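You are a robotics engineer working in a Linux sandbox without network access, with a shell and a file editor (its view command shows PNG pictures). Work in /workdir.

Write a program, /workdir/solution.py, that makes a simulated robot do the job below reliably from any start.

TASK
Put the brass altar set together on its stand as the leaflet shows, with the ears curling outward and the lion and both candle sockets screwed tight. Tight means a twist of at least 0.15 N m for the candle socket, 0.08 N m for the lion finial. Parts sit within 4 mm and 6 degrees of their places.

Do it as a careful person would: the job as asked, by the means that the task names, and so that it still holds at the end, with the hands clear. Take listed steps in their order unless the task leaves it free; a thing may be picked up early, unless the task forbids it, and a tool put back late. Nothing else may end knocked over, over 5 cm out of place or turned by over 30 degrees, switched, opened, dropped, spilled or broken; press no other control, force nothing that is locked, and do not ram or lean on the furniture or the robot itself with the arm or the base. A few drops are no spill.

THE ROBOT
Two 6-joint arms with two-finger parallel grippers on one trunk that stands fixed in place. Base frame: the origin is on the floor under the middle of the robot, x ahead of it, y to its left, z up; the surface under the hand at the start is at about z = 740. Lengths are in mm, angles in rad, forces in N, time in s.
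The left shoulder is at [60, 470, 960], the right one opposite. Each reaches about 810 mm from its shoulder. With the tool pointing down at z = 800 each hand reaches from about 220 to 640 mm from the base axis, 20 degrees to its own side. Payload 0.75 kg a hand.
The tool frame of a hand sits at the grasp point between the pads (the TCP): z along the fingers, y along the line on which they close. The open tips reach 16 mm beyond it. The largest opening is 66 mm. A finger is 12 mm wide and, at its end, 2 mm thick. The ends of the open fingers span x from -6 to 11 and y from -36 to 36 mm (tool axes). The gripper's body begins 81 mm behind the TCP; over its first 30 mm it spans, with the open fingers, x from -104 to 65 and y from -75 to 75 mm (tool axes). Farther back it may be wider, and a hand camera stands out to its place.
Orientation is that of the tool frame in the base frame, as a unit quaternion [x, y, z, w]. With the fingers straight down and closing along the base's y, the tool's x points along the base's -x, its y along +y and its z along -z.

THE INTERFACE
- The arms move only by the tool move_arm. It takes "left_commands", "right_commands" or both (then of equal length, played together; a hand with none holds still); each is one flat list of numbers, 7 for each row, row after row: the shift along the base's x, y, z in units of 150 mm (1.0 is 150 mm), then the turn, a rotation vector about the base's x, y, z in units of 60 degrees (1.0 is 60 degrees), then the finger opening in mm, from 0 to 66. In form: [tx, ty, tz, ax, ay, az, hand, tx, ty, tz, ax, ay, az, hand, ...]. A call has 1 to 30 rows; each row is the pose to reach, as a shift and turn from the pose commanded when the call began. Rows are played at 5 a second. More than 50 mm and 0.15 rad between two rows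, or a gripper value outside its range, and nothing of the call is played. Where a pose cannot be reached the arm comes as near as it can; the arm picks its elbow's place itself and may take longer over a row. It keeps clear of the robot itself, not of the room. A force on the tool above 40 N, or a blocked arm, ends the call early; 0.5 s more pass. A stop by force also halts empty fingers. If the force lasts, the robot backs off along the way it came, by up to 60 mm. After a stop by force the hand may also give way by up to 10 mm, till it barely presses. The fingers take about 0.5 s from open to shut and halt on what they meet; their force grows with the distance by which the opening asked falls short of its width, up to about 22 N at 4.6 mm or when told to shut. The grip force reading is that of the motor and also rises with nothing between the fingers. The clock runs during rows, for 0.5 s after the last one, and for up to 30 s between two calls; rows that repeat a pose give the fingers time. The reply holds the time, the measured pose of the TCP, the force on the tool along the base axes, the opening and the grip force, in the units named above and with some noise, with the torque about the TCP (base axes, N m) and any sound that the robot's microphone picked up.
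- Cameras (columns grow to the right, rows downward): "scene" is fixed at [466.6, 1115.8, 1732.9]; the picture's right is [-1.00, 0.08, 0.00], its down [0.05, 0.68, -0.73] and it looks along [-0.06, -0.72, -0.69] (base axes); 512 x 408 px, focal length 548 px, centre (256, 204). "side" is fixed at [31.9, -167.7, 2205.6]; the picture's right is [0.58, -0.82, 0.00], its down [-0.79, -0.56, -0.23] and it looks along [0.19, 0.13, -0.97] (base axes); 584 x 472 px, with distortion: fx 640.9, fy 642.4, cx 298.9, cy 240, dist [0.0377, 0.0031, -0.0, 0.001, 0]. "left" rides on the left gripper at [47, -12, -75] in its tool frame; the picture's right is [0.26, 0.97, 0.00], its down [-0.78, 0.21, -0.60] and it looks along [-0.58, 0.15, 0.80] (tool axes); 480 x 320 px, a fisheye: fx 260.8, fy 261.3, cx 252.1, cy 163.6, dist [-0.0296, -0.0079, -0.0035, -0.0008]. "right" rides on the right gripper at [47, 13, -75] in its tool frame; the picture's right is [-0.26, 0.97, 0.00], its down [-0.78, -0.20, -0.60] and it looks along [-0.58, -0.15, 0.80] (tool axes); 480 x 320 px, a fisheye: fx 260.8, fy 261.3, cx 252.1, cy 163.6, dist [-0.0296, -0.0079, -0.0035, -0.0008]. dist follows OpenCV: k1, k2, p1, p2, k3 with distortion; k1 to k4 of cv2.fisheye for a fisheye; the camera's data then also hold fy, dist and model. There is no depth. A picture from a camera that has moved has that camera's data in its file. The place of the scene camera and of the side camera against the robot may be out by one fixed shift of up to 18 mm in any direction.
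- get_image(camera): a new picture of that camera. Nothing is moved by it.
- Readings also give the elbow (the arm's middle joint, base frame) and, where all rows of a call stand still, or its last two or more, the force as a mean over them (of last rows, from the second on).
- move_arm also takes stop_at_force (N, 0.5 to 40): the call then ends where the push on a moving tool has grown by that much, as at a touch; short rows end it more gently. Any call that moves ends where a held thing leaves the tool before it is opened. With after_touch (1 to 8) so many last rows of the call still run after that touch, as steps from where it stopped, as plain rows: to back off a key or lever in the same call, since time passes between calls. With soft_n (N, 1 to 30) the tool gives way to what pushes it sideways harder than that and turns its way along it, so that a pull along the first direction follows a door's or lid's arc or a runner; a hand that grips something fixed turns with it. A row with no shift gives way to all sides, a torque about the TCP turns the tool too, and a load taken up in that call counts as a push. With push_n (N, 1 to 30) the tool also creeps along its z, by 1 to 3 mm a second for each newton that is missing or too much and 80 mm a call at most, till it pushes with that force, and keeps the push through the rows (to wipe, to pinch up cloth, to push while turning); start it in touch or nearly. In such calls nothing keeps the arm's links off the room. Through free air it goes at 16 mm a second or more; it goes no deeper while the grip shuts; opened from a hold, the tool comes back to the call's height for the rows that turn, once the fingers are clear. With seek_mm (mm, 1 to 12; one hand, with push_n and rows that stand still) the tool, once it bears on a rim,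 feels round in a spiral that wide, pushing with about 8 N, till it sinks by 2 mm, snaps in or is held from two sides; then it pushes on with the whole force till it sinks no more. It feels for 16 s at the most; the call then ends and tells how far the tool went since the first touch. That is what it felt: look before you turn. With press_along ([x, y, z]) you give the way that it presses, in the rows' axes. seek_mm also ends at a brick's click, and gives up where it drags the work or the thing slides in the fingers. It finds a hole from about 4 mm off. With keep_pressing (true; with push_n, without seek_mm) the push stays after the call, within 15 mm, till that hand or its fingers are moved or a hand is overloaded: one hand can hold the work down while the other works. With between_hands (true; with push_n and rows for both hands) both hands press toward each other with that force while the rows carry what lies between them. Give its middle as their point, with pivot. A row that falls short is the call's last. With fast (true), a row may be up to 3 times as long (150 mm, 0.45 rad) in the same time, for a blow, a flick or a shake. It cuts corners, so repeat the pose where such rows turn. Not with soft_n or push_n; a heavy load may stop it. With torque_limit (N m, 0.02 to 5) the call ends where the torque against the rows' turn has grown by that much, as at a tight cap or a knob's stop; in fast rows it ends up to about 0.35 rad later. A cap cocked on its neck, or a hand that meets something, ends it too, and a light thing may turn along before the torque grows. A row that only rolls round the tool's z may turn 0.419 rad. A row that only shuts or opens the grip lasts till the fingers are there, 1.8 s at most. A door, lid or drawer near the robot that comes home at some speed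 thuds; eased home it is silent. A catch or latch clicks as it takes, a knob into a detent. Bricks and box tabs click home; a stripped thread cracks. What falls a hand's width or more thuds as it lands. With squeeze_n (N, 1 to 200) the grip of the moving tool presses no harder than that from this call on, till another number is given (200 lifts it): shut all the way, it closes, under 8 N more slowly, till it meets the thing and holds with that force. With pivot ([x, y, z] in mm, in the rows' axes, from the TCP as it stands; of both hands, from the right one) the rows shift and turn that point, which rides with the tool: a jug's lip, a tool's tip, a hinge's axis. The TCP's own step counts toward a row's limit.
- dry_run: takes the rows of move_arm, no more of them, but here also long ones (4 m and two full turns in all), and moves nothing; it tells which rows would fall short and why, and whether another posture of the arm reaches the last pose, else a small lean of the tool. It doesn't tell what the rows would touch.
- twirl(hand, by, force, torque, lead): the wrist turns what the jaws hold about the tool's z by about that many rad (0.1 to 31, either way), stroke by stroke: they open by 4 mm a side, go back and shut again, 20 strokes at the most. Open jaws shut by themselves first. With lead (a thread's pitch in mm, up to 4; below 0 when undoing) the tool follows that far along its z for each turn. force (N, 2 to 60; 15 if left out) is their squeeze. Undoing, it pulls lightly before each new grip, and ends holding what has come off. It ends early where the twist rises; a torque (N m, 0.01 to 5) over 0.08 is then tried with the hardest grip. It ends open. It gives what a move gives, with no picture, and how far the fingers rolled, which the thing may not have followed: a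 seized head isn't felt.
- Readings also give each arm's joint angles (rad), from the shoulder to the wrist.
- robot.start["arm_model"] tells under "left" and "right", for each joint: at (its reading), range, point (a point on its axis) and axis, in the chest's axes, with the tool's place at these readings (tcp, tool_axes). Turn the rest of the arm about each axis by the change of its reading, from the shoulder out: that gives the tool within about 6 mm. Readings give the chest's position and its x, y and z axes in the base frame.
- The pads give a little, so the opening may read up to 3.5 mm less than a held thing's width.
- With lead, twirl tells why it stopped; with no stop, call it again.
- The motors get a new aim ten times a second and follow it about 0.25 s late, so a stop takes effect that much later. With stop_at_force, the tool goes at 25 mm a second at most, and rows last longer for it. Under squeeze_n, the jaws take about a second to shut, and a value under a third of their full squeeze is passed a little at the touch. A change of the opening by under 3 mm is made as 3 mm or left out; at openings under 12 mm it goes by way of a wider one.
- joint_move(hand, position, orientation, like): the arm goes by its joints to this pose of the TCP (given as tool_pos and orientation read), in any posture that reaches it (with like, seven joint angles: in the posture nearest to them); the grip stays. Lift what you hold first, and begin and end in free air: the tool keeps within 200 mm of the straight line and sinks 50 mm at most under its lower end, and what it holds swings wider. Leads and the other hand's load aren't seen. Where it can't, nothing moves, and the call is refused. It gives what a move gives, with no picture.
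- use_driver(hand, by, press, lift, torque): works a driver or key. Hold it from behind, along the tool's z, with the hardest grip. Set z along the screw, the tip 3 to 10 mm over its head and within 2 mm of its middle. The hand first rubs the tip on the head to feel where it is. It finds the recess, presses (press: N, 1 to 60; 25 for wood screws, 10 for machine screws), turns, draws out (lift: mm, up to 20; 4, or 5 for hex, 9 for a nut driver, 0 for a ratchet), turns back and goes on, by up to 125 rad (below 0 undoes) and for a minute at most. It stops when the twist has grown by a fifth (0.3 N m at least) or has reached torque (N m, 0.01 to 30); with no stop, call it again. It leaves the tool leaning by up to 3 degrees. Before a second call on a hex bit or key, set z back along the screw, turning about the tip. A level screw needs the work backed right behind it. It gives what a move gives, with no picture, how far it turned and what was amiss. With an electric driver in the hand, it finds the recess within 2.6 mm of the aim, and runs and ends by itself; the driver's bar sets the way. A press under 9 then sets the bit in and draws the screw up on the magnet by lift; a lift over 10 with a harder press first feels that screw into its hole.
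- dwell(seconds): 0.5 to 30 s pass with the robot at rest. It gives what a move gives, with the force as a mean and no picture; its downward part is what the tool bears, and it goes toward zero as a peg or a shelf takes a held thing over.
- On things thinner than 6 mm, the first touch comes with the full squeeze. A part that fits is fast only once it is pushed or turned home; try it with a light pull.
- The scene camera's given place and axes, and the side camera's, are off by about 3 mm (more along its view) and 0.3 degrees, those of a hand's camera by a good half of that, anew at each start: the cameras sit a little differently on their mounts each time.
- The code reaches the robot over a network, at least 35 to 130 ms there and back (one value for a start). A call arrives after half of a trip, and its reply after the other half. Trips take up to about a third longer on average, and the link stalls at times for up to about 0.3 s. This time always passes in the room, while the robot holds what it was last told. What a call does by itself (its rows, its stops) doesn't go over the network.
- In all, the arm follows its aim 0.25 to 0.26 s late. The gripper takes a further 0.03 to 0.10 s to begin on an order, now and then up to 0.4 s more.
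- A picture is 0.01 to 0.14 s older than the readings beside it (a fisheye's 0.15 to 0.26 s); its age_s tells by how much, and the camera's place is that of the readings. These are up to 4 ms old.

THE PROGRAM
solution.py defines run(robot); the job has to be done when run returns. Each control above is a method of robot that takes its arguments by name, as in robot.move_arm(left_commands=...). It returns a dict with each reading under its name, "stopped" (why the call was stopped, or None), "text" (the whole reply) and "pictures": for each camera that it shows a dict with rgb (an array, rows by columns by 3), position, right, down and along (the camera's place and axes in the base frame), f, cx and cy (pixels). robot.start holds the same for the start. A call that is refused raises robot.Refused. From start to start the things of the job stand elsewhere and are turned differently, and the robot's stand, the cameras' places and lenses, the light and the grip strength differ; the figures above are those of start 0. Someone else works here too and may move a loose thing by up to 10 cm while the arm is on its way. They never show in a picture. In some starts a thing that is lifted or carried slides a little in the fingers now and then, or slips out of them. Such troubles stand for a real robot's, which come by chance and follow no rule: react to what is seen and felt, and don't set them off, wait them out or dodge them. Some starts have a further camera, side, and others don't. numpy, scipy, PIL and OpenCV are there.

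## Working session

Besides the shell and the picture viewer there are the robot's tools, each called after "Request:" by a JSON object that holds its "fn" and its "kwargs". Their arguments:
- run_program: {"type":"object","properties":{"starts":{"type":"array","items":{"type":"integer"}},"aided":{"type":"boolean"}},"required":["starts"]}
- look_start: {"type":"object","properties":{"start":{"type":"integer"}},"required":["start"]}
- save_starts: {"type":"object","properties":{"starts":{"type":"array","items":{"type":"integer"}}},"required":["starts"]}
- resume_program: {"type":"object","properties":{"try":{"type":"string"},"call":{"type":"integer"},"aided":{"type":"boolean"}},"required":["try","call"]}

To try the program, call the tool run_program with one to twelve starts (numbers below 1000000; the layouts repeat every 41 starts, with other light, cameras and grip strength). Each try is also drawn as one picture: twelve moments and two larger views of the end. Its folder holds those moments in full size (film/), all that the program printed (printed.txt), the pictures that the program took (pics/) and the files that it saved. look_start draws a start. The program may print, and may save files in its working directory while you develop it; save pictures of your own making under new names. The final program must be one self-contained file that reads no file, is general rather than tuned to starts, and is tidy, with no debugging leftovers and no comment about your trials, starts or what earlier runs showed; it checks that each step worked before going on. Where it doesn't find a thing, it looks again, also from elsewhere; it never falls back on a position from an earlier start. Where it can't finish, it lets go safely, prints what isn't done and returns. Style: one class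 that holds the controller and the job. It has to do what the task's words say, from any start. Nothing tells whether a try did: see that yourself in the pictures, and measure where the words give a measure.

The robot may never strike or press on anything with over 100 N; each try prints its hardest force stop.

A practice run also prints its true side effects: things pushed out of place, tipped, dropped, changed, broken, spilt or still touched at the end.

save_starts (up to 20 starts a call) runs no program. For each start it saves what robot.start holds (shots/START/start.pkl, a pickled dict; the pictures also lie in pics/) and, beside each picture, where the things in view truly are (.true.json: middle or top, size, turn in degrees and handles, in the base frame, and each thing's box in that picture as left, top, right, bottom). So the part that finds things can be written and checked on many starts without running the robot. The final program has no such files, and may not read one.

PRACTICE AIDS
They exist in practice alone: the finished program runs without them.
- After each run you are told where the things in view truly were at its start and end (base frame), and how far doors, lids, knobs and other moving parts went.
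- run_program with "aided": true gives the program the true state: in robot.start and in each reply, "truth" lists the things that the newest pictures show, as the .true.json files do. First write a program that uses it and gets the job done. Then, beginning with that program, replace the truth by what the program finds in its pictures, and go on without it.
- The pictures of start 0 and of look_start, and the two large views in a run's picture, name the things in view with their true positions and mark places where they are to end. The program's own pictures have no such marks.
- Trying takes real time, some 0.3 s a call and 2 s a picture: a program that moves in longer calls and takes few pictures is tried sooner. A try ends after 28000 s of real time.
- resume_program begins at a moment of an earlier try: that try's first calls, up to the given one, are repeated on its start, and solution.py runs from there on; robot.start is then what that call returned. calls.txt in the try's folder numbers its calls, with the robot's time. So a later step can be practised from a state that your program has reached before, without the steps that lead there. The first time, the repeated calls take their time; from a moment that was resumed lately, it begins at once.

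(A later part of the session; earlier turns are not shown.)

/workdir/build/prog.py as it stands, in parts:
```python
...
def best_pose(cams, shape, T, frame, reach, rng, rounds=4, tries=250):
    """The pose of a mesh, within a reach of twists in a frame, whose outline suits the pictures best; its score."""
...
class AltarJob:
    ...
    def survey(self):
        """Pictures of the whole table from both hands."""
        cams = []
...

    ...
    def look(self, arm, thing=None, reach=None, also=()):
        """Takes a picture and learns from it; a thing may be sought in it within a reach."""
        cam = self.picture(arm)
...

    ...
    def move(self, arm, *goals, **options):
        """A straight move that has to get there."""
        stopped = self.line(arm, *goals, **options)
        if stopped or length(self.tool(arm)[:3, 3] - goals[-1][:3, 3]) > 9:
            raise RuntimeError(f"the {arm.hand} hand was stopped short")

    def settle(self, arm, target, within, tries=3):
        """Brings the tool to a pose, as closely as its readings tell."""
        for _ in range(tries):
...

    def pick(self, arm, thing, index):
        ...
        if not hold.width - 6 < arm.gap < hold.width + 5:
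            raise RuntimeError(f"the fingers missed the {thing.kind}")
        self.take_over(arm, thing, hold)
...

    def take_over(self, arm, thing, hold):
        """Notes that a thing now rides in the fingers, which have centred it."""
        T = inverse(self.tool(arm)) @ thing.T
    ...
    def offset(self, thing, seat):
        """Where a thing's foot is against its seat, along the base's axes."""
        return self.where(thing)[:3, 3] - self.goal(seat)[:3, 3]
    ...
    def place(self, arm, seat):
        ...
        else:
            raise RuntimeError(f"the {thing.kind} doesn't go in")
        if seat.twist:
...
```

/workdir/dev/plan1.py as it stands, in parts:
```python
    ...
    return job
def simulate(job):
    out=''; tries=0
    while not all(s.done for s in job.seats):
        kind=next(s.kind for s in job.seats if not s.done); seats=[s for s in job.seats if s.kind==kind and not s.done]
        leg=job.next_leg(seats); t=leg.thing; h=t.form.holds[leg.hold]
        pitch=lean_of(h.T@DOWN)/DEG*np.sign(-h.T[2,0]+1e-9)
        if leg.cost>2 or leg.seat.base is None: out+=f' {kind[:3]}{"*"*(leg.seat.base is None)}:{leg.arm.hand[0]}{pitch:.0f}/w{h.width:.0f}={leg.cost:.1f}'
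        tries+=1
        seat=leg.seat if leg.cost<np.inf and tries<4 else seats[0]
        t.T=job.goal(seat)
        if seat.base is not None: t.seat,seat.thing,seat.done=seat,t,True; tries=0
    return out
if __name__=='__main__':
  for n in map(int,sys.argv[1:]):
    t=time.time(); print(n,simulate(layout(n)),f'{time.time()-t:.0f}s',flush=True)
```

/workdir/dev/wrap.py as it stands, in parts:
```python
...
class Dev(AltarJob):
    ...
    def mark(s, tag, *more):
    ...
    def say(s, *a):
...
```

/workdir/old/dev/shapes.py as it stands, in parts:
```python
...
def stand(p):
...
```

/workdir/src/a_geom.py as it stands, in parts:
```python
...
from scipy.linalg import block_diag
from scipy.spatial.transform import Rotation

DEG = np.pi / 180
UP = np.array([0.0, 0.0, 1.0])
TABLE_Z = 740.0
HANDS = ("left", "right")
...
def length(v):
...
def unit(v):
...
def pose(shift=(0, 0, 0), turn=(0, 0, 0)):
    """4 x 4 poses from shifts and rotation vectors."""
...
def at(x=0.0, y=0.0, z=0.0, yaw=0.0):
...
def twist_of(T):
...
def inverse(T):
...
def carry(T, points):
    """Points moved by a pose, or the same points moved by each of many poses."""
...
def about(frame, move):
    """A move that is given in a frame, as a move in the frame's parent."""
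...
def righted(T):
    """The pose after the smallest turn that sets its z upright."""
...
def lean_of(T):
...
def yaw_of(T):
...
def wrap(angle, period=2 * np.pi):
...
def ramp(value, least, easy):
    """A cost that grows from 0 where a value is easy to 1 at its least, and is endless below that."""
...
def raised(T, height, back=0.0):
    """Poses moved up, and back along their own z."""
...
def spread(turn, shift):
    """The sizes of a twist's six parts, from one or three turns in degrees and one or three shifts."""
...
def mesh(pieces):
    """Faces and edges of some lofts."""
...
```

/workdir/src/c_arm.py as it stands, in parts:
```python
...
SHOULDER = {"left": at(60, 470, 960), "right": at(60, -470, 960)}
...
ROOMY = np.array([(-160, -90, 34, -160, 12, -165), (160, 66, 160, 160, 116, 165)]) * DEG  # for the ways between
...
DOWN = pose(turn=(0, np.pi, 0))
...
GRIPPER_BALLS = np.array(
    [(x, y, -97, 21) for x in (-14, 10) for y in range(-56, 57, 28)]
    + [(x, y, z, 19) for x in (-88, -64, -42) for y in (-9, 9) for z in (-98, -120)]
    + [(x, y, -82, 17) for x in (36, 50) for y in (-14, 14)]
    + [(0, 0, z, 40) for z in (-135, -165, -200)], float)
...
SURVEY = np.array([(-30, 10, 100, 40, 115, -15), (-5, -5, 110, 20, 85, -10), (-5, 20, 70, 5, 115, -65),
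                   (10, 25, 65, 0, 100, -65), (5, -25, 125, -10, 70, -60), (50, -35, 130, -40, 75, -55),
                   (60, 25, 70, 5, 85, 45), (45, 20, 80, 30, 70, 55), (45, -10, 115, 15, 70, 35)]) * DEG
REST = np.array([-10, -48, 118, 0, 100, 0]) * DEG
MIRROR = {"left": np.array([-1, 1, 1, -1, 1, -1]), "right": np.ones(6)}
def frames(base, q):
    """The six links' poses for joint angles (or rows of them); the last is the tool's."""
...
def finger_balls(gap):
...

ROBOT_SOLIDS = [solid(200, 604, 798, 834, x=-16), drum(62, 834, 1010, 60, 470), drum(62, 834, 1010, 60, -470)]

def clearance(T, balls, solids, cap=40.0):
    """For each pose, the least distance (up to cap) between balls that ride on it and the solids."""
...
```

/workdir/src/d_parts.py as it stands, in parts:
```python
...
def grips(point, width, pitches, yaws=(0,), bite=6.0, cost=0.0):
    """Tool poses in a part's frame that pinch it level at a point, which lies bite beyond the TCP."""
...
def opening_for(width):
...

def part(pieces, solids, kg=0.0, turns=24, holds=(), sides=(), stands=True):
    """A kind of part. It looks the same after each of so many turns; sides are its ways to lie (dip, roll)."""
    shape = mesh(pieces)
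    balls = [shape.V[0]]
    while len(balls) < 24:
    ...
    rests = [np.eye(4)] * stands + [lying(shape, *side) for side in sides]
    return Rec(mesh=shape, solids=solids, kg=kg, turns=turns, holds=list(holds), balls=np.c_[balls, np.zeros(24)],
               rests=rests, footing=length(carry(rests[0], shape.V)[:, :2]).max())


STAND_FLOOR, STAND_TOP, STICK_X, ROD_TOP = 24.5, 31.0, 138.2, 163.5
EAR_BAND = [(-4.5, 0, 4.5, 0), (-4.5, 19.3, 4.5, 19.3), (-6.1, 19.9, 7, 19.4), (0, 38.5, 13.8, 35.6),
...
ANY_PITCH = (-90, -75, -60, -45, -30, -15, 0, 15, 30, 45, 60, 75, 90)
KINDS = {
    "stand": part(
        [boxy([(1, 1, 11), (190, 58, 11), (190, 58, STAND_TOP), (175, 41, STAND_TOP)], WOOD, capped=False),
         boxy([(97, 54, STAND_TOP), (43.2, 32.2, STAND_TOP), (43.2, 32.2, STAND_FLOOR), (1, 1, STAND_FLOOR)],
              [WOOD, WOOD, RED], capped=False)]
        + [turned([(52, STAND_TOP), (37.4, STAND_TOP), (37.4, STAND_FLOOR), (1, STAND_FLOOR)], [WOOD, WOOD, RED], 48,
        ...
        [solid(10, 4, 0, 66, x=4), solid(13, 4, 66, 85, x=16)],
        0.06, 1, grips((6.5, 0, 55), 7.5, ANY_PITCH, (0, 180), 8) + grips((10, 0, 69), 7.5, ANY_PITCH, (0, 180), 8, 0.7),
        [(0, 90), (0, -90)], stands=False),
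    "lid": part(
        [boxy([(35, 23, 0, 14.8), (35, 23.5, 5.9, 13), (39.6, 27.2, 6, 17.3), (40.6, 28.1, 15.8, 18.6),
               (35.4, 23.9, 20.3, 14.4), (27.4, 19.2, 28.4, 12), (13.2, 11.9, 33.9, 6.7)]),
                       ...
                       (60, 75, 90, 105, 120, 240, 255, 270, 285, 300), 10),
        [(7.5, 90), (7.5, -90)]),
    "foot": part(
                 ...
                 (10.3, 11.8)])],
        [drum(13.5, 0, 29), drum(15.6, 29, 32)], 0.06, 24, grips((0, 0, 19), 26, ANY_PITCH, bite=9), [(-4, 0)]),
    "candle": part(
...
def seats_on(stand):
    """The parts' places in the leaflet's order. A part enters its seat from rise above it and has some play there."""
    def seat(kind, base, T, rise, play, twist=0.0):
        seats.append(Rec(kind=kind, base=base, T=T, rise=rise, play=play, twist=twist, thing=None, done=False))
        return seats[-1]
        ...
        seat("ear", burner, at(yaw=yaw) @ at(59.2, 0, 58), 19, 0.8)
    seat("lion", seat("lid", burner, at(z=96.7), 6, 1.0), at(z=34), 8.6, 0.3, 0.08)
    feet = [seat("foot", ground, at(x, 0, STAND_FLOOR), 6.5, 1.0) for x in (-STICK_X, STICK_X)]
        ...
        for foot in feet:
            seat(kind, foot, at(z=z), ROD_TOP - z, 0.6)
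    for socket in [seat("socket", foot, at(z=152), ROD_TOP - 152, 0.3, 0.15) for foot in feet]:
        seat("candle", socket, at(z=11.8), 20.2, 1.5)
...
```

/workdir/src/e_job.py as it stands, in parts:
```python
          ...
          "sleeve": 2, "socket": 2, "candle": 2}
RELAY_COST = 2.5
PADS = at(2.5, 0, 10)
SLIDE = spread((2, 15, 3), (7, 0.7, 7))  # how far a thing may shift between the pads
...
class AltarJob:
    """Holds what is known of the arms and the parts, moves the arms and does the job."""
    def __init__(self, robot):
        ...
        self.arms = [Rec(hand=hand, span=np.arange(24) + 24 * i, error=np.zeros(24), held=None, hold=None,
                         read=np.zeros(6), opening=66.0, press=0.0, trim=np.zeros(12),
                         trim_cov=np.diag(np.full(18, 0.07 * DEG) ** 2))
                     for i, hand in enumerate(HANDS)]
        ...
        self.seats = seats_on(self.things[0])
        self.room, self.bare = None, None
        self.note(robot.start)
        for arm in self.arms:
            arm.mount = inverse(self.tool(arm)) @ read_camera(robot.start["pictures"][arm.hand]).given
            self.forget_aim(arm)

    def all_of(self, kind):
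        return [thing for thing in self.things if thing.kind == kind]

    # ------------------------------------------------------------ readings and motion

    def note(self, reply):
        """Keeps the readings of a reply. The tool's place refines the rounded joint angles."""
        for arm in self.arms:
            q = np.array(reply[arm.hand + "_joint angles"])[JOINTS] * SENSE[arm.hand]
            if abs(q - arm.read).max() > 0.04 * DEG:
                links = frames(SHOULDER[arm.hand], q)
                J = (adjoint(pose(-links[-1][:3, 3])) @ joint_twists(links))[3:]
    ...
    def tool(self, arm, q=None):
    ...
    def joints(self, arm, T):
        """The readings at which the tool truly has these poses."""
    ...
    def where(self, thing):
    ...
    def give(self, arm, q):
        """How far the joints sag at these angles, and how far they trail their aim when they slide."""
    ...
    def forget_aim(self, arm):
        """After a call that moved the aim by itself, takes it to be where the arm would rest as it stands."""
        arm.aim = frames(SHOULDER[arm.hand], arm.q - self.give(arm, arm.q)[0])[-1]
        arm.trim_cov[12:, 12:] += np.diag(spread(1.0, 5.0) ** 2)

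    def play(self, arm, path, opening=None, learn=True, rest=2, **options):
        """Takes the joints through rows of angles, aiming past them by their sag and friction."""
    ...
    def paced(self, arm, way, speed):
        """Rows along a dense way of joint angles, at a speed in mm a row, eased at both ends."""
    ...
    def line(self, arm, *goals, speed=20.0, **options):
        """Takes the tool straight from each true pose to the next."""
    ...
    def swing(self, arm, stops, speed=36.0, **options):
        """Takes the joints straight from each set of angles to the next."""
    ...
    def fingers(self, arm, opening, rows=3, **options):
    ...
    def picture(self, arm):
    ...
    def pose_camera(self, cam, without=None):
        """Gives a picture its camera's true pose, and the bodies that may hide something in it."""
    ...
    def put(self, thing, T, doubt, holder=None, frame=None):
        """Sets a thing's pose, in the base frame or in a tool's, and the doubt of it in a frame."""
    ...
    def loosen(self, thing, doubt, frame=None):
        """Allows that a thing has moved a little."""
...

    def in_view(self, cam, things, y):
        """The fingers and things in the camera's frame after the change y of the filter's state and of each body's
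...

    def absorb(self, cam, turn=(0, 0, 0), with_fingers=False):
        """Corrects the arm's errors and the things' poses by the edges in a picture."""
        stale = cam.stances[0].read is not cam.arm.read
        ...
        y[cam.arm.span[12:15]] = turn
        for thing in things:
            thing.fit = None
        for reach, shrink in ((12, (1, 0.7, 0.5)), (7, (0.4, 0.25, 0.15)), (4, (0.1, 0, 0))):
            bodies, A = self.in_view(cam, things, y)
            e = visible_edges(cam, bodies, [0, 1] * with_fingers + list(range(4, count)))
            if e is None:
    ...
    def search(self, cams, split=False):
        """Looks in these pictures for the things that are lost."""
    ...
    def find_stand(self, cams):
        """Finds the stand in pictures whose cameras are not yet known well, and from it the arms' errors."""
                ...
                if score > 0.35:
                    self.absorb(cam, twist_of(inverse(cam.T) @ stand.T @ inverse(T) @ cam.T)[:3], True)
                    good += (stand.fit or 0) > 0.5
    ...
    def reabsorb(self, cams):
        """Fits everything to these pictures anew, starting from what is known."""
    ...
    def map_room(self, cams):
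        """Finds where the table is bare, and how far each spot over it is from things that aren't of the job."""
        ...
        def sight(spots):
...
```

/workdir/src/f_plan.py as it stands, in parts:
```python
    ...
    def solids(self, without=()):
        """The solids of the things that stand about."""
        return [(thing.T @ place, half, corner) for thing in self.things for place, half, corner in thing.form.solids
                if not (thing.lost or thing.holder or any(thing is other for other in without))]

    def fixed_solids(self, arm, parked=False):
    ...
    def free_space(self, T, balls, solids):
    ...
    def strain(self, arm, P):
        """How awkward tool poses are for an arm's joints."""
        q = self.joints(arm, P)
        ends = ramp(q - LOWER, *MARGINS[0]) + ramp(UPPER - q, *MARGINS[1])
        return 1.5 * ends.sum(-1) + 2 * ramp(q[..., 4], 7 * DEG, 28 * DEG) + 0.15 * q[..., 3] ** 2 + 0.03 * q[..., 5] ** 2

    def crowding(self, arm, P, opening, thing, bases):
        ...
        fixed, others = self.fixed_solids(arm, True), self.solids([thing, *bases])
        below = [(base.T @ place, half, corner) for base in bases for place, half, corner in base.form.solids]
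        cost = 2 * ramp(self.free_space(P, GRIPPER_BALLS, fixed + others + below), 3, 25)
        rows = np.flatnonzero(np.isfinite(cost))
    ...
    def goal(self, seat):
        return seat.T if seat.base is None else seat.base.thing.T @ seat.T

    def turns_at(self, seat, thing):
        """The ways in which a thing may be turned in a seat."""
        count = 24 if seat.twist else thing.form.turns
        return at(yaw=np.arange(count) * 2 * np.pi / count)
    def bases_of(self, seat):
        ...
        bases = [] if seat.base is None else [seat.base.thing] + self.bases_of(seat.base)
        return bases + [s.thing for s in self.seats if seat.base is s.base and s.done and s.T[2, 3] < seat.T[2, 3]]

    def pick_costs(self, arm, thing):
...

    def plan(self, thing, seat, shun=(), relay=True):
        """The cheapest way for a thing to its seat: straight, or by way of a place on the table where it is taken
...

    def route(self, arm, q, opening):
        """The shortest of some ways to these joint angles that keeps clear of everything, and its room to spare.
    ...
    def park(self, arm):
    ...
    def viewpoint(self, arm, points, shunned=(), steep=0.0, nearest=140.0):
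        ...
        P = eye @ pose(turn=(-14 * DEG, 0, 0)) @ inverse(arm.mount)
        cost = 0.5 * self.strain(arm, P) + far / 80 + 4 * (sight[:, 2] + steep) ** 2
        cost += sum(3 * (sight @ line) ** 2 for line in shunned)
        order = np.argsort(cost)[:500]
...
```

```bash
cd /workdir
cp -r src old/src3 && python - <<'EOF'
p='src/d_parts.py'; s=open(p).read()
s=s.replace('''def part(pieces, solids, kg=0.0, turns=24, holds=(), sides=(), stands=True):
    """A kind of part. It looks the same after each of so many turns; sides are its ways to lie (dip, roll)."""
    shape = mesh(pieces)
''','''def part(pieces, solids, kg=0.0, turns=24, holds=(), sides=(), stands=True, thread=None):
    """A kind of part. It looks the same after each of so many turns; sides are its ways to lie (dip, roll)."""
    shape = mesh(pieces)
    holds = [hold for hold in holds if clearance(hold.T, GRIPPER_BALLS, solids) > 4]
''')
s=s.replace("""kg=kg, turns=turns, holds=list(holds), balls=np.c_[balls, np.zeros(24)],
               rests=rests,""","""kg=kg, turns=turns, holds=holds, balls=np.c_[balls, np.zeros(24)],
               rests=rests, thread=thread,""")
s=s.replace('''STAND_FLOOR, STAND_TOP,''','''def threaded(twist, press, height, width, bite, flats=None):
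    """A part that is tight at a twist (N m). It is pressed down (N) and turned by a grip at a height, at best with
    the fingers on flats at these angles."""
    return Rec(twist=twist, press=press, flats=flats,
               holds=grips((0, 0, height), width, (0, 8, 15, 25, 35, 45, 55, -8, -15, -25, -35, -45), bite=bite))


STAND_FLOOR, STAND_TOP,''',1)
s=s.replace("""        [(7.5, 90), (7.5, -90)]),""","""        [(7.5, 90), (7.5, -90)], thread=threaded(0.08, 11, 5.5, 27, 12.5, np.array([-22.5, 22.5]) * DEG)),""")
s=s.replace("""0.06, 24, grips((0, 0, 19), 26, ANY_PITCH, bite=9), [(-4, 0)]),""","""0.06, 24, grips((0, 0, 19), 27, ANY_PITCH, bite=9), [(-4, 0)],
        thread=threaded(0.15, 11, 20, 28, 11)),""")
s=s.replace("""    def seat(kind, base, T, rise, play, twist=0.0):
        seats.append(Rec(kind=kind, base=base, T=T, rise=rise, play=play, twist=twist, thing=None, done=False))""","""    def seat(kind, base, T, rise, play):
        seats.append(Rec(kind=kind, base=base, T=T, rise=rise, play=play, thing=None, done=False))""")
s=s.replace("at(z=34), 8.6, 0.3, 0.08)","at(z=34), 8.6, 0.6)").replace("ROD_TOP - 152, 0.3, 0.15)","ROD_TOP - 152, 0.6)").replace("ROD_TOP - z, 0.6)","ROD_TOP - z, 0.8)")
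s=s.replace("""grips((10, 0, 69), 7.5, ANY_PITCH, (0, 180), 8, 0.7),
""","""grips((10, 0, 69), 7.5, ANY_PITCH, (0, 180), 8, 0.7)
        + grips((3.5, 0, 27), 7.5, (-135, -110, -90, -70, 70, 90, 110, 135), (0, 180), 8, 0.3)
        + grips((7, 0, 52), 11.5, (-120, -105, -90, -75, -60, 60, 75, 90, 105, 120), (90, 270), 14, 1.5),
""")
open(p,'w').write(s)

p='src/e_job.py'; s=open(p).read()
s=s.replace("""opening=66.0, press=0.0, trim=np.zeros(12),
""","""opening=66.0, press=0.0, way_out=[], trim=np.zeros(12),
""")
s=s.replace("""        self.room, self.bare = None, None
""","""        self.room, self.bare, self.ghosts, self.shunned = None, None, [], []
""")
s=s.replace("""                self.forget_aim(arm)
                self.say("stopped:", reply["stopped"] or reply["text"].split("out of reach")[1][:150])  # dev
                return reply["stopped"] or "out of reach"
        return None
""","""                self.forget_aim(arm)
                self.say("stopped:", (reply["stopped"] or reply["text"].split("out of reach")[1])[:90])  # dev
                self.check_grip(arm)
                return reply["stopped"] or "out of reach"
        self.check_grip(arm)
        return None

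    def check_grip(self, arm):
        thing = arm.held
        if thing and arm.gap < 0.3 * arm.hold.width:
            thing.T, thing.holder, thing.lost, arm.held = self.where(thing), None, True, None
            raise RuntimeError(f"the {thing.kind} slipped out of the fingers")
""")
s=s.replace("""        arm.aim = frames(SHOULDER[arm.hand], arm.q - self.give(arm, arm.q)[0])[-1]
""","""        arm.press = 0.0
        arm.aim = frames(SHOULDER[arm.hand], arm.q - self.give(arm, arm.q)[0])[-1]
""")
s=s.replace('''    def absorb(self, cam, turn=(0, 0, 0), with_fingers=False):
        """Corrects the arm's errors and the things' poses by the edges in a picture."""''','''    def absorb(self, cam, only=None, turn=(0, 0, 0), with_fingers=False):
        """Corrects the arms' errors and the things' poses by the edges in a picture, or by those of some things."""''')
s=s.replace("""        for thing in things:
            thing.fit = None
        for reach""","""        wanted = [k for k, thing in enumerate(things, 4) if only is None or any(thing is other for other in only)]
        for index in wanted:
            things[index - 4].fit = None
        for reach""")
s=s.replace("[0, 1] * with_fingers + list(range(4, count)))","[0, 1] * with_fingers + wanted)")
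s=s.replace("self.absorb(cam, twist_of(inverse(cam.T) @ stand.T @ inverse(T) @ cam.T)[:3], True)","self.absorb(cam, None, twist_of(inverse(cam.T) @ stand.T @ inverse(T) @ cam.T)[:3], True)")
s=s.replace('''    def in_view(self, cam''','''    def belief(self):
        return self.cov.copy(), [arm.error.copy() for arm in self.arms], [(thing.T, thing.fit) for thing in self.things]

    def believe(self, belief):
        self.cov = belief[0].copy()
        for arm, error in zip(self.arms, belief[1]):
            arm.error = error.copy()
        for thing, entry in zip(self.things, belief[2]):
            thing.T, thing.fit = entry

    def in_view(self, cam''')
s=s.replace("RELAY_COST = 2.5\n","RELAY_COST = 2.5\n")
open(p,'w').write(s)

p='src/f_plan.py'; s=open(p).read()
s=s.replace('''        """The solids of the things that stand about."""
        return [(thing.T @ place, half, corner) for thing in self.things for place, half, corner in thing.form.solids
                if not (thing.lost or thing.holder or any(thing is other for other in without))]
''','''        """The solids of the things that stand about."""
        return self.ghosts + [entry for thing in self.things for entry in placed(thing.form.solids, thing.T)
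                              if not (thing.lost or thing.holder or any(thing is other for other in without))]
''')
s=s.replace("""        below = [(base.T @ place, half, corner) for base in bases for place, half, corner in base.form.solids]
""","""        below = [entry for base in bases for entry in placed(base.form.solids, base.T)]
""")
s=s.replace("""        return seat.T if seat.base is None else seat.base.thing.T @ seat.T
""","""        if seat.base is None:
            return seat.T
        return (seat.base.thing.T if seat.base.thing else self.goal(seat.base)) @ seat.T
""")
s=s.replace("count = 24 if seat.twist else thing.form.turns","count = 24 if thing.form.thread and seat.base else thing.form.turns")
s=s.replace("""        return bases + [s.thing for s in self.seats if seat.base is s.base and s.done and s.T[2, 3] < seat.T[2, 3]]
""","""        return bases + [s.thing for s in self.seats if seat.base is s.base and s.done and s.T[2, 3] < seat.T[2, 3]]
""")
a=s.index("    def plan(self"); b=s.index("    def route(self")
s=s[:a]+'''    def relay_costs(self, thing, holds):
        """Places on the table, and what each hold costs each arm there."""
        places = self.spare_places(thing, 60 if thing.form.turns > 2 else 240)
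        turned = places[:, None] @ at(yaw=np.arange(thing.form.turns) * 2 * np.pi / thing.form.turns)
        costs = [self.grip_costs(arm, thing, turned, holds, 15, keep=2).min(2).T for arm in self.arms]
        return places, np.stack(costs, 1)

    def swap_costs(self, thing, holds):
        """Poses in the air, and for each pair of a left and a right hold the best pose to change hands and its cost."""
        count = 1500
        poses = pose(self.rng.uniform((280, -200, 860), (560, 250, 1060), (count, 3)),
                     Rotation.from_quat(self.rng.normal(size=(count, 4))).as_rotvec())
        tools, solids = np.array([hold.T for hold in holds]), self.solids([thing])
        costs = []
        for arm in self.arms:
            P = poses @ tools[:, None]
            cost = self.strain(arm, P)
            cost[cost > 1.5] = np.inf
            rows = np.isfinite(cost)
            cost[rows] += self.strain(arm, raised(P[rows], 0, 45)) + ramp(self.free_space(
                P[rows], np.r_[GRIPPER_BALLS[::2], finger_balls(30)[::4]], solids + self.fixed_solids(arm)[:-3]), 35, 40)
            costs.append(cost + 0.004 * (poses[:, 2, 3] - 860))
        balls = [np.r_[GRIPPER_BALLS + [0, 0, 0, 10], finger_balls(opening_for(hold.width)), finger_balls(hold.width)]
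                 for hold in holds]
        spots = [carry(hold.T, b[:, :3]) for hold, b in zip(holds, balls)]
        total, best = np.full((2, len(holds), len(holds)), np.inf)
        for h, k in itertools.product(range(len(holds)), repeat=2):
            if tools[h, :3, 2] @ tools[k, :3, 2] < 0.2:
                apart = (cdist(spots[h], spots[k]) - balls[h][:, 3:] - balls[k][:, 3]).min()
                both = costs[0][h] + costs[1][k]
                total[h, k], best[h, k] = both.min() + ramp(apart, 3, 10), both.argmin()
        return poses[np.where(np.isfinite(total), best, 0).astype(int)], total

    def plan(self, thing, seat, relay=True):
        """The cheapest way for a thing to its seat: straight, or with changes of grip on the table or in the air.
        Gives the cost and the first leg: its arm and hold, and the seat, or the pose and hold to change hands in.
        Without a seat, the thing is to go where it can still be taken when the parts before it are in place."""
        holds = list(thing.form.holds)
        own = np.array([hold.cost for hold in holds])
        if thing.holder:
            holds.append(Rec(T=inverse(thing.T), width=thing.holder.hold.width))
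            own, picks = np.r_[own, np.inf], np.full((2, len(holds)), np.inf)
            picks[HANDS.index(thing.holder.hand), -1] = 0
        else:
            ghosts, self.ghosts = self.ghosts, []
            picks = np.array([self.pick_costs(arm, thing)[0].min(1) + own for arm in self.arms])
            self.ghosts = ghosts
        for other, hand, hold in self.shunned:
            picks[HANDS.index(hand)] += [0.7 * (other is thing and hold is option) for option in holds]
        ends = np.array([self.seat_costs(arm, thing, seat, holds).min(1) if seat else np.full(len(holds), np.inf)
                         for arm in self.arms])
        a, h = np.unravel_index(np.argmin(picks + ends), picks.shape)
        legs = [Rec(cost=picks[a, h] + ends[a, h], arm=self.arms[a], hold=holds[h], seat=seat, swap=None)]
        if relay and legs[0].cost > RELAY_COST + 1.5:
            places, there = self.relay_costs(thing, holds)
            poses, swaps = self.swap_costs(thing, holds) if thing.form.kg < 0.2 and seat else (None, np.array(np.inf))
            swaps = np.broadcast_to(RELAY_COST + np.array([swaps, swaps.T]), (2, len(holds), len(holds)))
            way = RELAY_COST + 0.002 * length(places[:, :3, 3] - self.where(thing)[:3, 3])
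            onward = ends if seat else np.zeros(ends.shape)
            for _ in range(3):
                by_table = there + (way + (there + own + onward).min((1, 2)))[:, None, None]
                by_air = swaps + (own + onward[::-1])[:, None]
                onward = np.minimum(onward, np.minimum(by_table.min(0, initial=np.inf), by_air.min(2)))
            if len(places):
                p, a, h = np.unravel_index(np.argmin(by_table + picks), by_table.shape)
                spot = Rec(kind=thing.kind, base=None, T=places[p], rise=0.0, play=2.0)
                legs.append(Rec(cost=by_table[p, a, h] + picks[a, h], arm=self.arms[a], hold=holds[h], seat=spot, swap=None))
            if poses is not None:
                a, h, k = np.unravel_index(np.argmin(by_air + picks[..., None]), by_air.shape)
                legs.append(Rec(cost=by_air[a, h, k] + picks[a, h], arm=self.arms[a], hold=holds[h], seat=None,
                                swap=(poses[(h, k)[::1 - 2 * a]], holds[k])))
        return min(legs, key=lambda leg: leg.cost)

    def best_stroke(self, seat):
        """The arm, the hold and the falling yaws, 5 degrees apart, of the best stroke for screwing a part."""
        thing, options = seat.thing, []
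        yaws = -np.arange(144) * 5 * DEG
        places = pose(thing.T[:3, 3]) @ at(yaw=yaws)
        for arm in self.arms:
            costs = self.grip_costs(arm, thing, places[None, :72], thing.form.thread.holds, -10, self.bases_of(seat), 72)
            for hold, cost in zip(thing.form.thread.holds, np.tile(costs[0], 2)):
                smooth = np.r_[False, abs(np.diff(self.joints(arm, places @ hold.T), axis=0)).max(1) < 16 * DEG]
                for limit in (1.5, 2.5, 4.0):
                    first = 0
                    for k in range(144):
                        if cost[k] > limit or not smooth[k]:
                            first = k + 1
                        elif k - first >= 8:
                            options.append((30 / (k - first) + 0.35 * limit + 2 * hold.cost, arm, hold, yaws[first:k + 1]))
        if not options:
            raise RuntimeError(f"no hand can turn the {thing.kind}")
        return min(options, key=lambda option: option[0])[1:]

'''+s[b:]
s=s.replace("""        cost = 0.5 * self.strain(arm, P) + far / 80 + 4 * (sight[:, 2] + steep) ** 2
""","""        q = self.joints(arm, P)
        cost = 0.5 * self.strain(arm, P) + far / 80 + 4 * (sight[:, 2] + steep) ** 2
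        cost[((q < ROOMY[0]) | (q > ROOMY[1])).any(1)] = np.inf
""")
open(p,'w').write(s)

p='src/c_arm.py'; s=open(p).read()
s=s.replace('''ROBOT_SOLIDS =''','''def placed(solids, T):
    return [(T @ place, half, corner) for place, half, corner in solids]


ROBOT_SOLIDS =''')
open(p,'w').write(s)
p='src/a_geom.py'; s=open(p).read()
s=s.replace("from scipy.spatial.transform","from scipy.spatial.distance import cdist\nfrom scipy.spatial.transform")
open(p,'w').write(s)
EOF
cat > src/g_work.py <<'EOF'
    # ------------------------------------------------------------ looking

    def survey(self):
        """Pictures of the whole table from both hands."""
        cams = []
        for arm, other in (self.arms, self.arms[::-1]):
            self.swing(other, [REST * MIRROR[other.hand]], opening=66)
            for q in SURVEY * MIRROR[arm.hand]:
                self.swing(arm, [q], opening=66)
                cams.append(self.picture(arm))
        return cams

    def study(self, cams):
        self.find_stand(cams)
        self.search(cams)
        self.reabsorb(cams)
        self.search(cams)
        self.search(cams, split=True)
        self.map_room([self.pose_camera(cam) for cam in cams])

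    def follow(self, cams, thing, reach):
        """Fits a thing to the last of these pictures. Where it suits them clearly better after a shift within a
        reach, it is taken to have shifted."""
        before, frame = self.belief(), PADS if thing.holder else pose(thing.T[:3, 3])
        self.loosen(thing, 0.05 * reach, frame)
        self.absorb(cams[-1], [thing])
        stay, fit = self.belief(), thing.fit
        if fit is not None and fit < 0.7:
            self.believe(before)
            carrier = self.tool(thing.holder) if thing.holder else np.eye(4)
            T = best_pose([self.pose_camera(cam, thing) for cam in cams], thing.form.mesh, carrier @ thing.T,
                          carrier @ frame, reach, self.rng, 5)[0]
            self.put(thing, inverse(carrier) @ T, 0.25 * reach, thing.holder, frame)
            for cam in cams:
                self.absorb(cam, [thing])
            if (thing.fit or 0) < max(fit + 0.1, 0.3):
                self.believe(stay)
            else: self.say("shifted", thing.kind, round(fit, 2), round(thing.fit, 2), twist_of(inverse(frame) @ thing.T @ inverse(before[2][self.things.index(thing)][0]) @ frame) / spread(1, 1))  # dev

    def look(self, arm, thing=None, reach=None, also=()):
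        """Takes a picture and learns from it; a thing may be sought in it within a reach."""
        cam = self.picture(arm)
        self.absorb(cam, [other for other in self.things if other is not thing])
        if thing:
            self.follow([*also, cam], thing, reach)
        return cam

    def seek(self, thing):
        """Looks for a lost thing round the place where it was last, and then all over the table."""
        cams, lines = [], []
        spot = np.r_[thing.T[:2, 3], TABLE_Z + 20]
        for arm in sorted(self.arms, key=lambda arm: length(SHOULDER[arm.hand][:3, 3] - spot)):
            self.park(self.other(arm))
            for steep in (1.0, 0.75):
                q = self.viewpoint(arm, [spot], lines[-2:], steep, 260.0)
                if q is not None:
                    self.travel(arm, q, 66)
                    cams.append(self.look(arm))
                    lines.append(unit((spot - cams[-1].T[:3, 3]) * [1, 1, 0]))
            self.search(cams)
            if not thing.lost:
                return
        for arm in self.arms[::-1]:
            self.park(self.other(arm))
            for q in SURVEY * MIRROR[arm.hand]:
                self.travel(arm, q, 66)
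                cams.append(self.look(arm))
            self.search(cams)
            self.search(cams, split=True)
            if not thing.lost:
                return
        raise RuntimeError(f"the {thing.kind} isn't to be seen")

    # ------------------------------------------------------------ taking and placing

    def move(self, arm, *goals, **options):
        """A straight move that has to get there."""
        stopped = self.line(arm, *goals, **options)
        if stopped or length(self.tool(arm)[:3, 3] - goals[-1][:3, 3]) > 9:
            raise RuntimeError(f"the {arm.hand} hand was stopped short")

    def settle(self, arm, target, within, tries=3):
        """Brings the tool to a pose, as closely as its readings tell."""
        for _ in range(tries):
            miss = twist_of(inverse(target) @ self.tool(arm))
            if length(miss[3:]) < within and length(miss[:3]) < 1.2 * within * DEG:
                break
            self.move(arm, target, speed=12.0)

    def leave(self, arm):
        """Takes a hand out of the narrow place that it is in."""
        steps, arm.way_out = arm.way_out, []
        goals = list(itertools.accumulate(steps, lambda T, step: raised(T, *step), initial=self.tool(arm)))[1:]
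        if goals:
            self.line(arm, *goals, speed=10.0)

    def reach_for(self, arm, thing, grasp, width, up):
        """Brings the open fingers round a thing, to the tool pose grasp in its frame, and looks at it on the way."""
        reach = SLIDE if thing.holder else spread((0, 0, 8 * (thing.form.turns < 3)), (7, 7, 0))
        known, back = self.where(thing), 35 if up else 45
        self.travel(arm, self.joints(arm, raised(known @ grasp, up, back)), opening_for(width))
        self.look(arm, thing, reach)
        self.say("near", thing.kind, thing.fit and round(thing.fit, 2), "moved", twist_of(inverse(known) @ self.where(thing)) / spread(1, 1))  # dev
        if thing.fit is not None and thing.fit < 0.25 and not thing.holder:
            self.unseat(thing)
            thing.lost = True
            raise RuntimeError(f"the {thing.kind} is no longer where it was")
        self.settle(arm, raised(self.where(thing) @ grasp, up, back), 2.5)
        arm.way_out = [(up, back)]
        self.move(arm, self.where(thing) @ grasp, speed=10.0)
        self.look(arm, thing, 0.5 * reach)
        self.say("at", thing.fit and round(thing.fit, 2), "off", twist_of(inverse(self.where(thing) @ grasp) @ self.tool(arm)) / spread(1, 1))  # dev
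        self.settle(arm, self.where(thing) @ grasp, 1.0, 2)

    def shut(self, arm, thing, hold):
        before = self.tool(arm)  # dev
        self.fingers(arm, 0)
        self.say("gap", arm.gap, "of", hold.width, "moved", twist_of(inverse(before) @ self.tool(arm))[3:])  # dev
        if not max(hold.width - 6, 0.4 * hold.width) < arm.gap < hold.width + 6.5:
            raise RuntimeError(f"the fingers missed the {thing.kind}")

    def take_over(self, arm, thing, hold):
        """Notes that a thing now rides in the fingers, which have centred it."""
        T = inverse(self.tool(arm)) @ self.where(thing)
        T = at(y=-carry(T, hold.point)[1]) @ T
        self.put(thing, T, spread((1.0, 1.5, 2.0), (0.8, 0.3, 0.6)), arm, pose(carry(T, hold.point)))
        arm.held, arm.hold = thing, hold

    def unseat(self, thing):
        if thing.seat:
            thing.seat.thing, thing.seat.done, thing.seat = None, False, None

    def pick(self, arm, thing, hold):
        costs, places = self.pick_costs(arm, thing)
        index = next(k for k, option in enumerate(thing.form.holds) if option is hold)
        grasp = inverse(thing.T) @ places[costs[index].argmin()] @ hold.T
        self.park(self.other(arm))
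        self.shunned.append((thing, arm.hand, hold))
        self.reach_for(arm, thing, grasp, hold.width, 35)
        self.shut(arm, thing, hold)
        self.take_over(arm, thing, hold)
        arm.way_out = [((thing.seat.rise if thing.seat else 15) + 20, 0)]
        self.unseat(thing)
        self.leave(arm)
        self.look(arm, thing, SLIDE)
        self.say("held", thing.fit and round(thing.fit, 2), "in hand", twist_of(grasp @ thing.T) / spread(1, 1), "gap", arm.gap)  # dev
        self.shunned.pop()

    def hand_over(self, arm, T, hold):
        """Holds a thing out at a pose, where the other hand takes it."""
        thing, taker = arm.held, self.other(arm)
        self.park(taker)
        self.travel(arm, self.joints(arm, T @ inverse(thing.T)))
        self.look(arm, thing, SLIDE)
        self.settle(arm, T @ inverse(thing.T), 3.0)
        self.reach_for(taker, thing, hold.T, hold.width, 0)
        self.shut(taker, thing, hold)
        taker.way_out, arm.way_out, arm.held = [], [(0, 45)], None
        self.take_over(taker, thing, hold)
        self.fingers(arm, opening_for(arm.hold.width))
        self.look(arm, thing, SLIDE)
        self.leave(arm)
        self.look(taker, thing, SLIDE)
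        self.say("taken", thing.fit and round(thing.fit, 2), "in hand", twist_of(hold.T @ thing.T) / spread(1, 1), "gap", taker.gap)  # dev

    def offset(self, thing, seat):
        """Where a thing's foot is against its seat, along the base's axes."""
        return self.where(thing)[:3, 3] - self.goal(seat)[:3, 3]

    def align(self, arm, seat, target, lines):
        """Brings the held thing just over its seat's mouth, while the other hand watches from the side, across
        the lines of sight that have been used."""
        thing, viewer = arm.held, self.other(arm)
        self.look(arm, thing, SLIDE)
        self.settle(arm, target(seat.rise + 7), 1.5, 2)
        own = self.look(arm, thing, SLIDE)
        foot = self.where(thing)[:3, 3]
        points = [foot + 4 * UP, foot - 11 * UP, carry(self.where(thing), thing.form.mesh.middle)]
        lines += [] if lines else [unit(foot - own.T[:3, 3])]
        q = self.viewpoint(viewer, points, lines[-2:], 0.3) if seat.base else None
        if q is not None:
            self.travel(viewer, q, 66)
            before, fit = self.offset(thing, seat), thing.fit  # dev
            cam = self.look(viewer, thing, SLIDE, [own])
            lines.append(unit(foot - cam.T[:3, 3]))
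            self.say("view", fit and round(fit, 2), thing.fit and round(thing.fit, 2), length(foot - cam.T[:3, 3]).round(), "cos", (lines[-1] @ lines[0]).round(2), "changed", self.offset(thing, seat) - before)  # dev
        for attempt in range(6):
            self.move(arm, target(seat.rise + 10), target(seat.rise + 3), speed=5.0, rest=3)
            self.look(arm if q is None or attempt % 2 else viewer, thing, SLIDE)
            self.say("hover", self.offset(thing, seat) - seat.rise * UP, "lean", (lean_of(self.where(thing)) / DEG).round(1))  # dev
            tilt = lean_of(inverse(self.goal(seat)) @ self.where(thing))
            if length(self.offset(thing, seat)[:2]) < seat.play * (1 + 0.1 * attempt) and tilt < (1.3 + 0.2 * attempt) * DEG:
                break

    def place(self, arm, seat):
        thing, lines = arm.held, []
        hold = Rec(T=inverse(thing.T), width=arm.hold.width)
        turn = self.turns_at(seat, thing)[self.seat_costs(arm, thing, seat, [hold])[0].argmin()]

        def target(height):
            return raised(self.goal(seat) @ turn @ inverse(thing.T), height)

        def tell(what):  # dev
            self.say(what, "off", twist_of(inverse(self.goal(seat) @ turn) @ self.where(thing)) / spread(1, 1), "F", arm.force, "fit", thing.fit and round(thing.fit, 2))  # dev

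        self.park(self.other(arm))
        self.travel(arm, self.joints(arm, target(seat.rise + 20)))
        arm.way_out = [(25, 0)]
        for attempt in range(4):
            self.align(arm, seat, target, lines)
            self.line(arm, target(max(seat.rise - 9, -3)), speed=3.0, learn=False)
            self.look(arm, thing, SLIDE)
            tell("entered")  # dev
            sunk = seat.rise - self.offset(thing, seat)[2]
            if not seat.base or sunk > (1.0 if thing.form.thread else min(4.0, seat.rise - 3.0)):
                break
            self.line(arm, target(seat.rise + 8), speed=5.0, learn=False)
        else:
            raise RuntimeError(f"the {thing.kind} doesn't go in")
        arm.way_out = [(seat.rise + 20, 0)]
        self.park(self.other(arm))
        if seat.rise > 7 and not thing.form.thread:
            self.line(arm, target(-3), speed=8.0, learn=False)
            tell("down")  # dev
        self.let_go(arm, seat)
        arm.way_out = [(35, 35)]
        self.leave(arm)
        self.look(arm, thing, spread(3, 4))
        tell("left")  # dev
        arm.way_out = [(seat.rise - 30, 0)] * (seat.rise > 30)
        self.leave(arm)
        if seat.base:
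            seat.done = not thing.form.thread and self.sits(seat)

    def let_go(self, arm, seat):
        thing, T = arm.held, self.where(arm.held)
        arm.held = None
        if seat.base:
            T, thing.seat, seat.thing = righted(T), seat, thing
            self.jog(seat)
        self.put(thing, T, spread((0.5, 0.5, 1.5), (1, 1, 1.5)) if seat.base else spread(2, 1.5), frame=pose(T[:3, 3]))
        self.fingers(arm, opening_for(arm.hold.width))

    def jog(self, seat):
        """Allows that the things under a seat have been pushed about in their play."""
        for base in self.bases_of(seat):
            share = 0.2 if base.kind == "stand" else 1.0
            self.loosen(base, share * spread((0.1, 0.1, 1.0 * (base.form.turns < 3)), (0.6, 0.6, 0.05)))

    def sits(self, seat):
        """Whether a part is seen to sit in its seat."""
        offset, thing = self.offset(seat.thing, seat), seat.thing
        return length(offset[:2]) < 3.5 and offset[2] < 3.5 and lean_of(thing.T) < 5 * DEG

    # ------------------------------------------------------------ screwing

    def turn(self, arm, axis, angle, speed, **options):
        """Turns the tool clockwise about an upright axis. Returns why it stopped and how far it turned."""
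        start = self.tool(arm)
        way = self.joints(arm, about(axis, at(yaw=-np.linspace(0, angle, 60))) @ start)
        stopped = self.play(arm, self.paced(arm, np.unwrap(way, axis=0), speed), learn=False, **options)
        return stopped, (20 * DEG - yaw_of(self.tool(arm) @ inverse(start))) % (2 * np.pi) - 20 * DEG

    def stroke(self, arm, thing, span, drags):
        """Turns a gripped part by up to an angle while pressing on it, in small steps once its twist rises.
        Drags collects the wrist's twists while the part runs freely. Returns the angle and the highest twist."""
        thread, axis, turned, twist, highest, steps = thing.form.thread, pose(thing.T[:3, 3]), 0.0, 0.0, 0.0, 0
        while span - turned > 3 * DEG and twist < thread.twist + 0.13:
            arm.press = thread.press
            if steps:
                stopped, angle = self.turn(arm, axis, 3.5 * DEG, 12.0, rest=1)
            else:
                stopped, angle = self.turn(arm, axis, min(span - turned, 180 * DEG), 38.0, rest=1, torque_limit=0.07)
            along = -self.tool(arm)[:3, 2]
            turned, twist = turned + angle, (arm.torque @ along - np.median(drags)) / along[2]
            self.say("turned", round(turned / DEG), "twist", round(twist, 2), "M", arm.torque, "F", arm.force, "gap", arm.gap, "z", round(self.tool(arm)[2, 3] - axis[2, 3], 1))  # dev
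            if stopped and "torque" not in stopped or arm.gap < thread.holds[0].width - 5:
                break
            if not stopped and not steps:
                drags.append(arm.torque @ along)
            steps, highest = 3 if stopped or twist > 0.06 else max(steps - 1, 0), max(highest, twist)
        arm.press = 0.0
        self.play(arm, arm.q[None], learn=False, rest=1)
        return turned, highest

    def screw(self, seat):
        """Screws the part that stands on its thread down, stroke by stroke, until it is tight."""
        thing, thread = seat.thing, seat.thing.form.thread
        arm, hold, yaws = self.best_stroke(seat)
        self.say("screw", arm.hand, "pitch", np.round(lean_of(hold.T @ DOWN) / DEG), "span", round((yaws[0] - yaws[-1]) / DEG))  # dev
        self.park(self.other(arm))
        drags, total, twist = [0.1], 0.0, 0.0
        while twist < thread.twist + 0.13:
            if total > 2 * np.pi * (seat.rise + 1):
                raise RuntimeError(f"the {thing.kind} doesn't get tight")
            first = 0
            if thread.flats is not None:
                off = abs(wrap(yaws[:-6, None] - yaw_of(thing.T) - thread.flats, np.pi)).min(1)
                first = np.argmin(np.maximum(off, 8 * DEG) + 0.12 * (yaws[0] - yaws[:-6]))
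            poses = pose(thing.T[:3, 3]) @ at(yaw=yaws) @ hold.T
            if total:
                way = self.joints(arm, poses[first:max(last, first) + 1][::-1])
                self.swing(arm, way, 42.0)
                self.look(arm, thing, spread((0, 0, 25 * (thing.form.turns < 3)), (2, 2, 2)))
                self.say("stroke", "off", self.offset(thing, seat), "yaw", round(yaw_of(thing.T) / DEG), "total", round(total / DEG), "fit", thing.fit and round(thing.fit, 2))  # dev
                self.settle(arm, pose(thing.T[:3, 3]) @ at(yaw=yaws[first]) @ hold.T, 1.2, 2)
            else:
                self.reach_for(arm, thing, inverse(thing.T) @ poses[first], hold.width + 2, 35)
            self.shut(arm, thing, hold)
            angle, twist = self.stroke(arm, thing, yaws[first] - yaws[-1], drags)
            self.fingers(arm, opening_for(hold.width + 2), 2)
            total, last = total + max(angle, 20 * DEG), min(first + int(angle / (5 * DEG)), len(yaws) - 1)
            if thing.form.turns < 3:
                thing.T = about(pose(thing.T[:3, 3]), at(yaw=-angle)) @ thing.T
            thing.T = raised(thing.T, -angle / (2 * np.pi) * (self.offset(thing, seat)[2] > 0))
            self.loosen(thing, spread((0.3, 0.3, 8 * (thing.form.turns < 3)), (0.6, 0.6, 0.3)))
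            self.jog(seat)
        self.leave(arm)
        self.look(arm, thing, spread((0, 0, 25 * (thing.form.turns < 3)), (2, 2, 2)))
        self.say("tight", round(twist, 2), "total", round(total / DEG), "off", self.offset(thing, seat), "yaw", round(yaw_of(thing.T) / DEG))  # dev
        seat.done = self.sits(seat)

    # ------------------------------------------------------------ the job

    def next_leg(self, seats):
        """A thing for one of these seats, which are for one kind of part, and its first leg."""
        things = [thing for thing in self.all_of(seats[0].kind) if not (thing.seat and thing.seat.done or thing.lost)]
        legs = [[self.plan(thing, seat, relay=False) for seat in seats] for thing in things]
        pairings = [list(zip(order, range(len(seats)))) for order in itertools.permutations(range(len(things)))]
        pairs = min(pairings, key=lambda pairs: sum(min(legs[t][s].cost, 12) for t, s in pairs))
        t, s = min(pairs, key=lambda pair: (not things[pair[0]].holder, legs[pair[0]][pair[1]].cost))
        return things[t], self.plan(things[t], seats[s]) if legs[t][s].cost > RELAY_COST + 1.5 else legs[t][s]

    def carry_out(self, thing, leg):
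        self.say("leg", thing.kind, leg.arm.hand, "cost", round(leg.cost, 2), "pitch", np.round(lean_of(leg.hold.T @ DOWN) / DEG), "width", leg.hold.width, "swap" if leg.swap else "relay" if leg.seat is None or leg.seat.base is None else "")  # dev
        if leg.cost == np.inf:
            raise RuntimeError(f"no hand can bring the {thing.kind} to its place")
        if not thing.holder:
            self.pick(leg.arm, thing, leg.hold)
        if leg.swap:
            self.hand_over(leg.arm, *leg.swap)
        else:
            self.place(leg.arm, leg.seat)

    def hemmed_in(self):
        """A loose thing that the parts before it would put out of reach, and its leg to a better place."""
        for thing in self.things[2:]:
            if not (thing.lost or thing.seat or thing.kind == "ear"):
                last = max(k for k, seat in enumerate(self.seats) if seat.kind == thing.kind)
                self.ghosts = [entry for seat in self.seats[:last] if not seat.thing
                               for entry in placed(KINDS[seat.kind].solids, self.goal(seat))]
                later = min((self.pick_costs(arm, thing)[0].min(1) + [hold.cost for hold in thing.form.holds]).min()
                            for arm in self.arms)
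                leg = self.plan(thing, None) if later > 4.5 and self.ghosts else None
                self.ghosts = []
                if leg and leg.cost < later + RELAY_COST:
                    return thing, leg
        return None

    def step(self):
        """Does the next piece of the job."""
        kind = next(seat.kind for seat in self.seats if not seat.done)
        seats = [seat for seat in self.seats if seat.kind == kind and not seat.done]
        lost = [thing for thing in self.all_of(kind) if thing.lost]
        loose = [seat for seat in seats if seat.thing and seat.thing.form.thread]
        self.mark(kind)  # dev
        if lost:
            self.seek(lost[0])
        elif loose:
            self.screw(loose[0])
        else:
            early = self.hemmed_in() if kind in ("burner", "foot") and not any(arm.held for arm in self.arms) else None
            self.carry_out(*(early or self.next_leg(seats)))

    def recover(self):
        """Brings the hands out of where something went wrong."""
        for arm in self.arms:
            arm.press = 0.0
            if not arm.held and arm.opening < 1:
                self.fingers(arm, opening_for(max(arm.gap, arm.hold.width if arm.hold else 0)))
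            self.leave(arm)

    def work(self):
        if self.room is None:
            self.study(self.survey())
        mishaps = 0
        while mishaps < MISHAPS and not all(seat.done for seat in self.seats):
            try:
                self.step()
            except RuntimeError as mishap:
                print(f"Trying again: {mishap}.")
                mishaps += 1
                self.recover()
        for arm in self.arms:
            self.park(arm)


def run(robot):
    AltarJob(robot).work()
EOF
sed -i 's/^RELAY_COST = 2.5$/RELAY_COST = 2.5\nMISHAPS = 4/' src/e_job.py
python - <<'EOF'
p='/workdir/src/g_work.py'; s=open(p).read()
s=s.replace("before[2][self.things.index(thing)][0]","before[2][(thing.span[0] - 48) // 6][0]")
open(p,'w').write(s)
p='/workdir/dev/plan1.py'; s=open(p).read()
a=s.index("def simulate"); b=s.index("if __name__")
s=s[:a]+'''def simulate(job):
    out=''; tries=0
    while not all(s.done for s in job.seats):
        kind=next(s.kind for s in job.seats if not s.done); seats=[s for s in job.seats if s.kind==kind and not s.done]
        early=job.hemmed_in() if kind in('burner','foot') and not any(a.held for a in job.arms) and tries<4 else None
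        t,leg=early or job.next_leg(seats); h=leg.hold
        pitch=lean_of(h.T@DOWN)/DEG*np.sign(-h.T[2,0]+1e-9); tag='E' if early else '~' if leg.swap else '*' if leg.seat.base is None else ''
        if leg.cost>2.5 or tag: out+=f' {t.kind[:3]}{tag}:{leg.arm.hand[0]}{pitch:.0f}/w{h.width:.0f}={leg.cost:.1f}'
        tries+=1
        for a in job.arms: a.held=None
        if leg.swap and tries<5 and leg.cost<np.inf:
            o=job.other(leg.arm); o.held,o.hold,t.holder,t.T=t,leg.swap[1],o,inverse(leg.swap[1].T); continue
        seat=leg.seat if leg.cost<np.inf and tries<5 else seats[0]
        t.T,t.holder=job.goal(seat),None
        if seat.base is not None:
            t.seat,seat.thing,seat.done=seat,t,True; tries=0
            if t.form.thread:
                try:
                    arm,h,y=job.best_stroke(seat); span=(y[0]-y[-1])/DEG
                    if span<200: out+=f' [{kind[:3]} {arm.hand[0]}{lean_of(h.T@DOWN)/DEG:.0f}:{span:.0f}]'
                except RuntimeError: out+=f' [{kind} NONE]'
    return out
'''+s[b:]
open(p,'w').write(s)
EOF
python build.py && cd dev && export OMP_NUM_THREADS=1 && (timeout 500 python plan1.py 0 1 8 17 20 > /tmp/p1.txt 2>&1 & timeout 500 python plan1.py 38 30 37 9 34 > /tmp/p2.txt 2>&1; wait; cat /tmp/p1.txt /tmp/p2.txt)
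```

```text
1828 lines
Traceback (most recent call last):
  File "/workdir/dev/plan1.py", line 47, in <module>
    t=time.time(); print(n,simulate(layout(n)),f'{time.time()-t:.0f}s',flush=True)
                           ~~~~~~~~^^^^^^^^^^^
  File "/workdir/dev/plan1.py", line 28, in simulate
    t,leg=early or job.next_leg(seats); h=leg.hold
                   ~~~~~~~~~~~~^^^^^^^
  File "/workdir/build/prog.py", line 1761, in next_leg
    return things[t], self.plan(things[t], seats[s]) if legs[t][s].cost > RELAY_COST + 1.5 else legs[t][s]
                      ~~~~~~~~~^^^^^^^^^^^^^^^^^^^^^
  File "/workdir/build/prog.py", line 1319, in plan
    by_table = there + (way + (there + own + onward).min((1, 2)))[:, None, None]
                               ~~~~~~^~~~~
ValueError: operands could not be broadcast together with shapes (160,2,240) (160,) 
Traceback (most recent call last):
  File "/workdir/dev/plan1.py", line 47, in <module>
    t=time.time(); print(n,simulate(layout(n)),f'{time.time()-t:.0f}s',flush=True)
                           ~~~~~~~~^^^^^^^^^^^
  File "/workdir/dev/plan1.py", line 27, in simulate
    early=job.hemmed_in() if kind in('burner','foot') and not any(a.held for a in job.arms) and tries<4 else None
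          ~~~~~~~~~~~~~^^
  File "/workdir/build/prog.py", line 1783, in hemmed_in
    leg = self.plan(thing, None) if later > 4.5 and self.ghosts else None
          ~~~~~~~~~^^^^^^^^^^^^^
  File "/workdir/build/prog.py", line 1315, in plan
    swaps = np.broadcast_to(RELAY_COST + np.array([swaps, swaps.T]), (2, len(holds), len(holds)))
ValueError: operands could not be broadcast together with remapped shapes [original->remapped]: (2,)  and requested shape (2,13,13)
```

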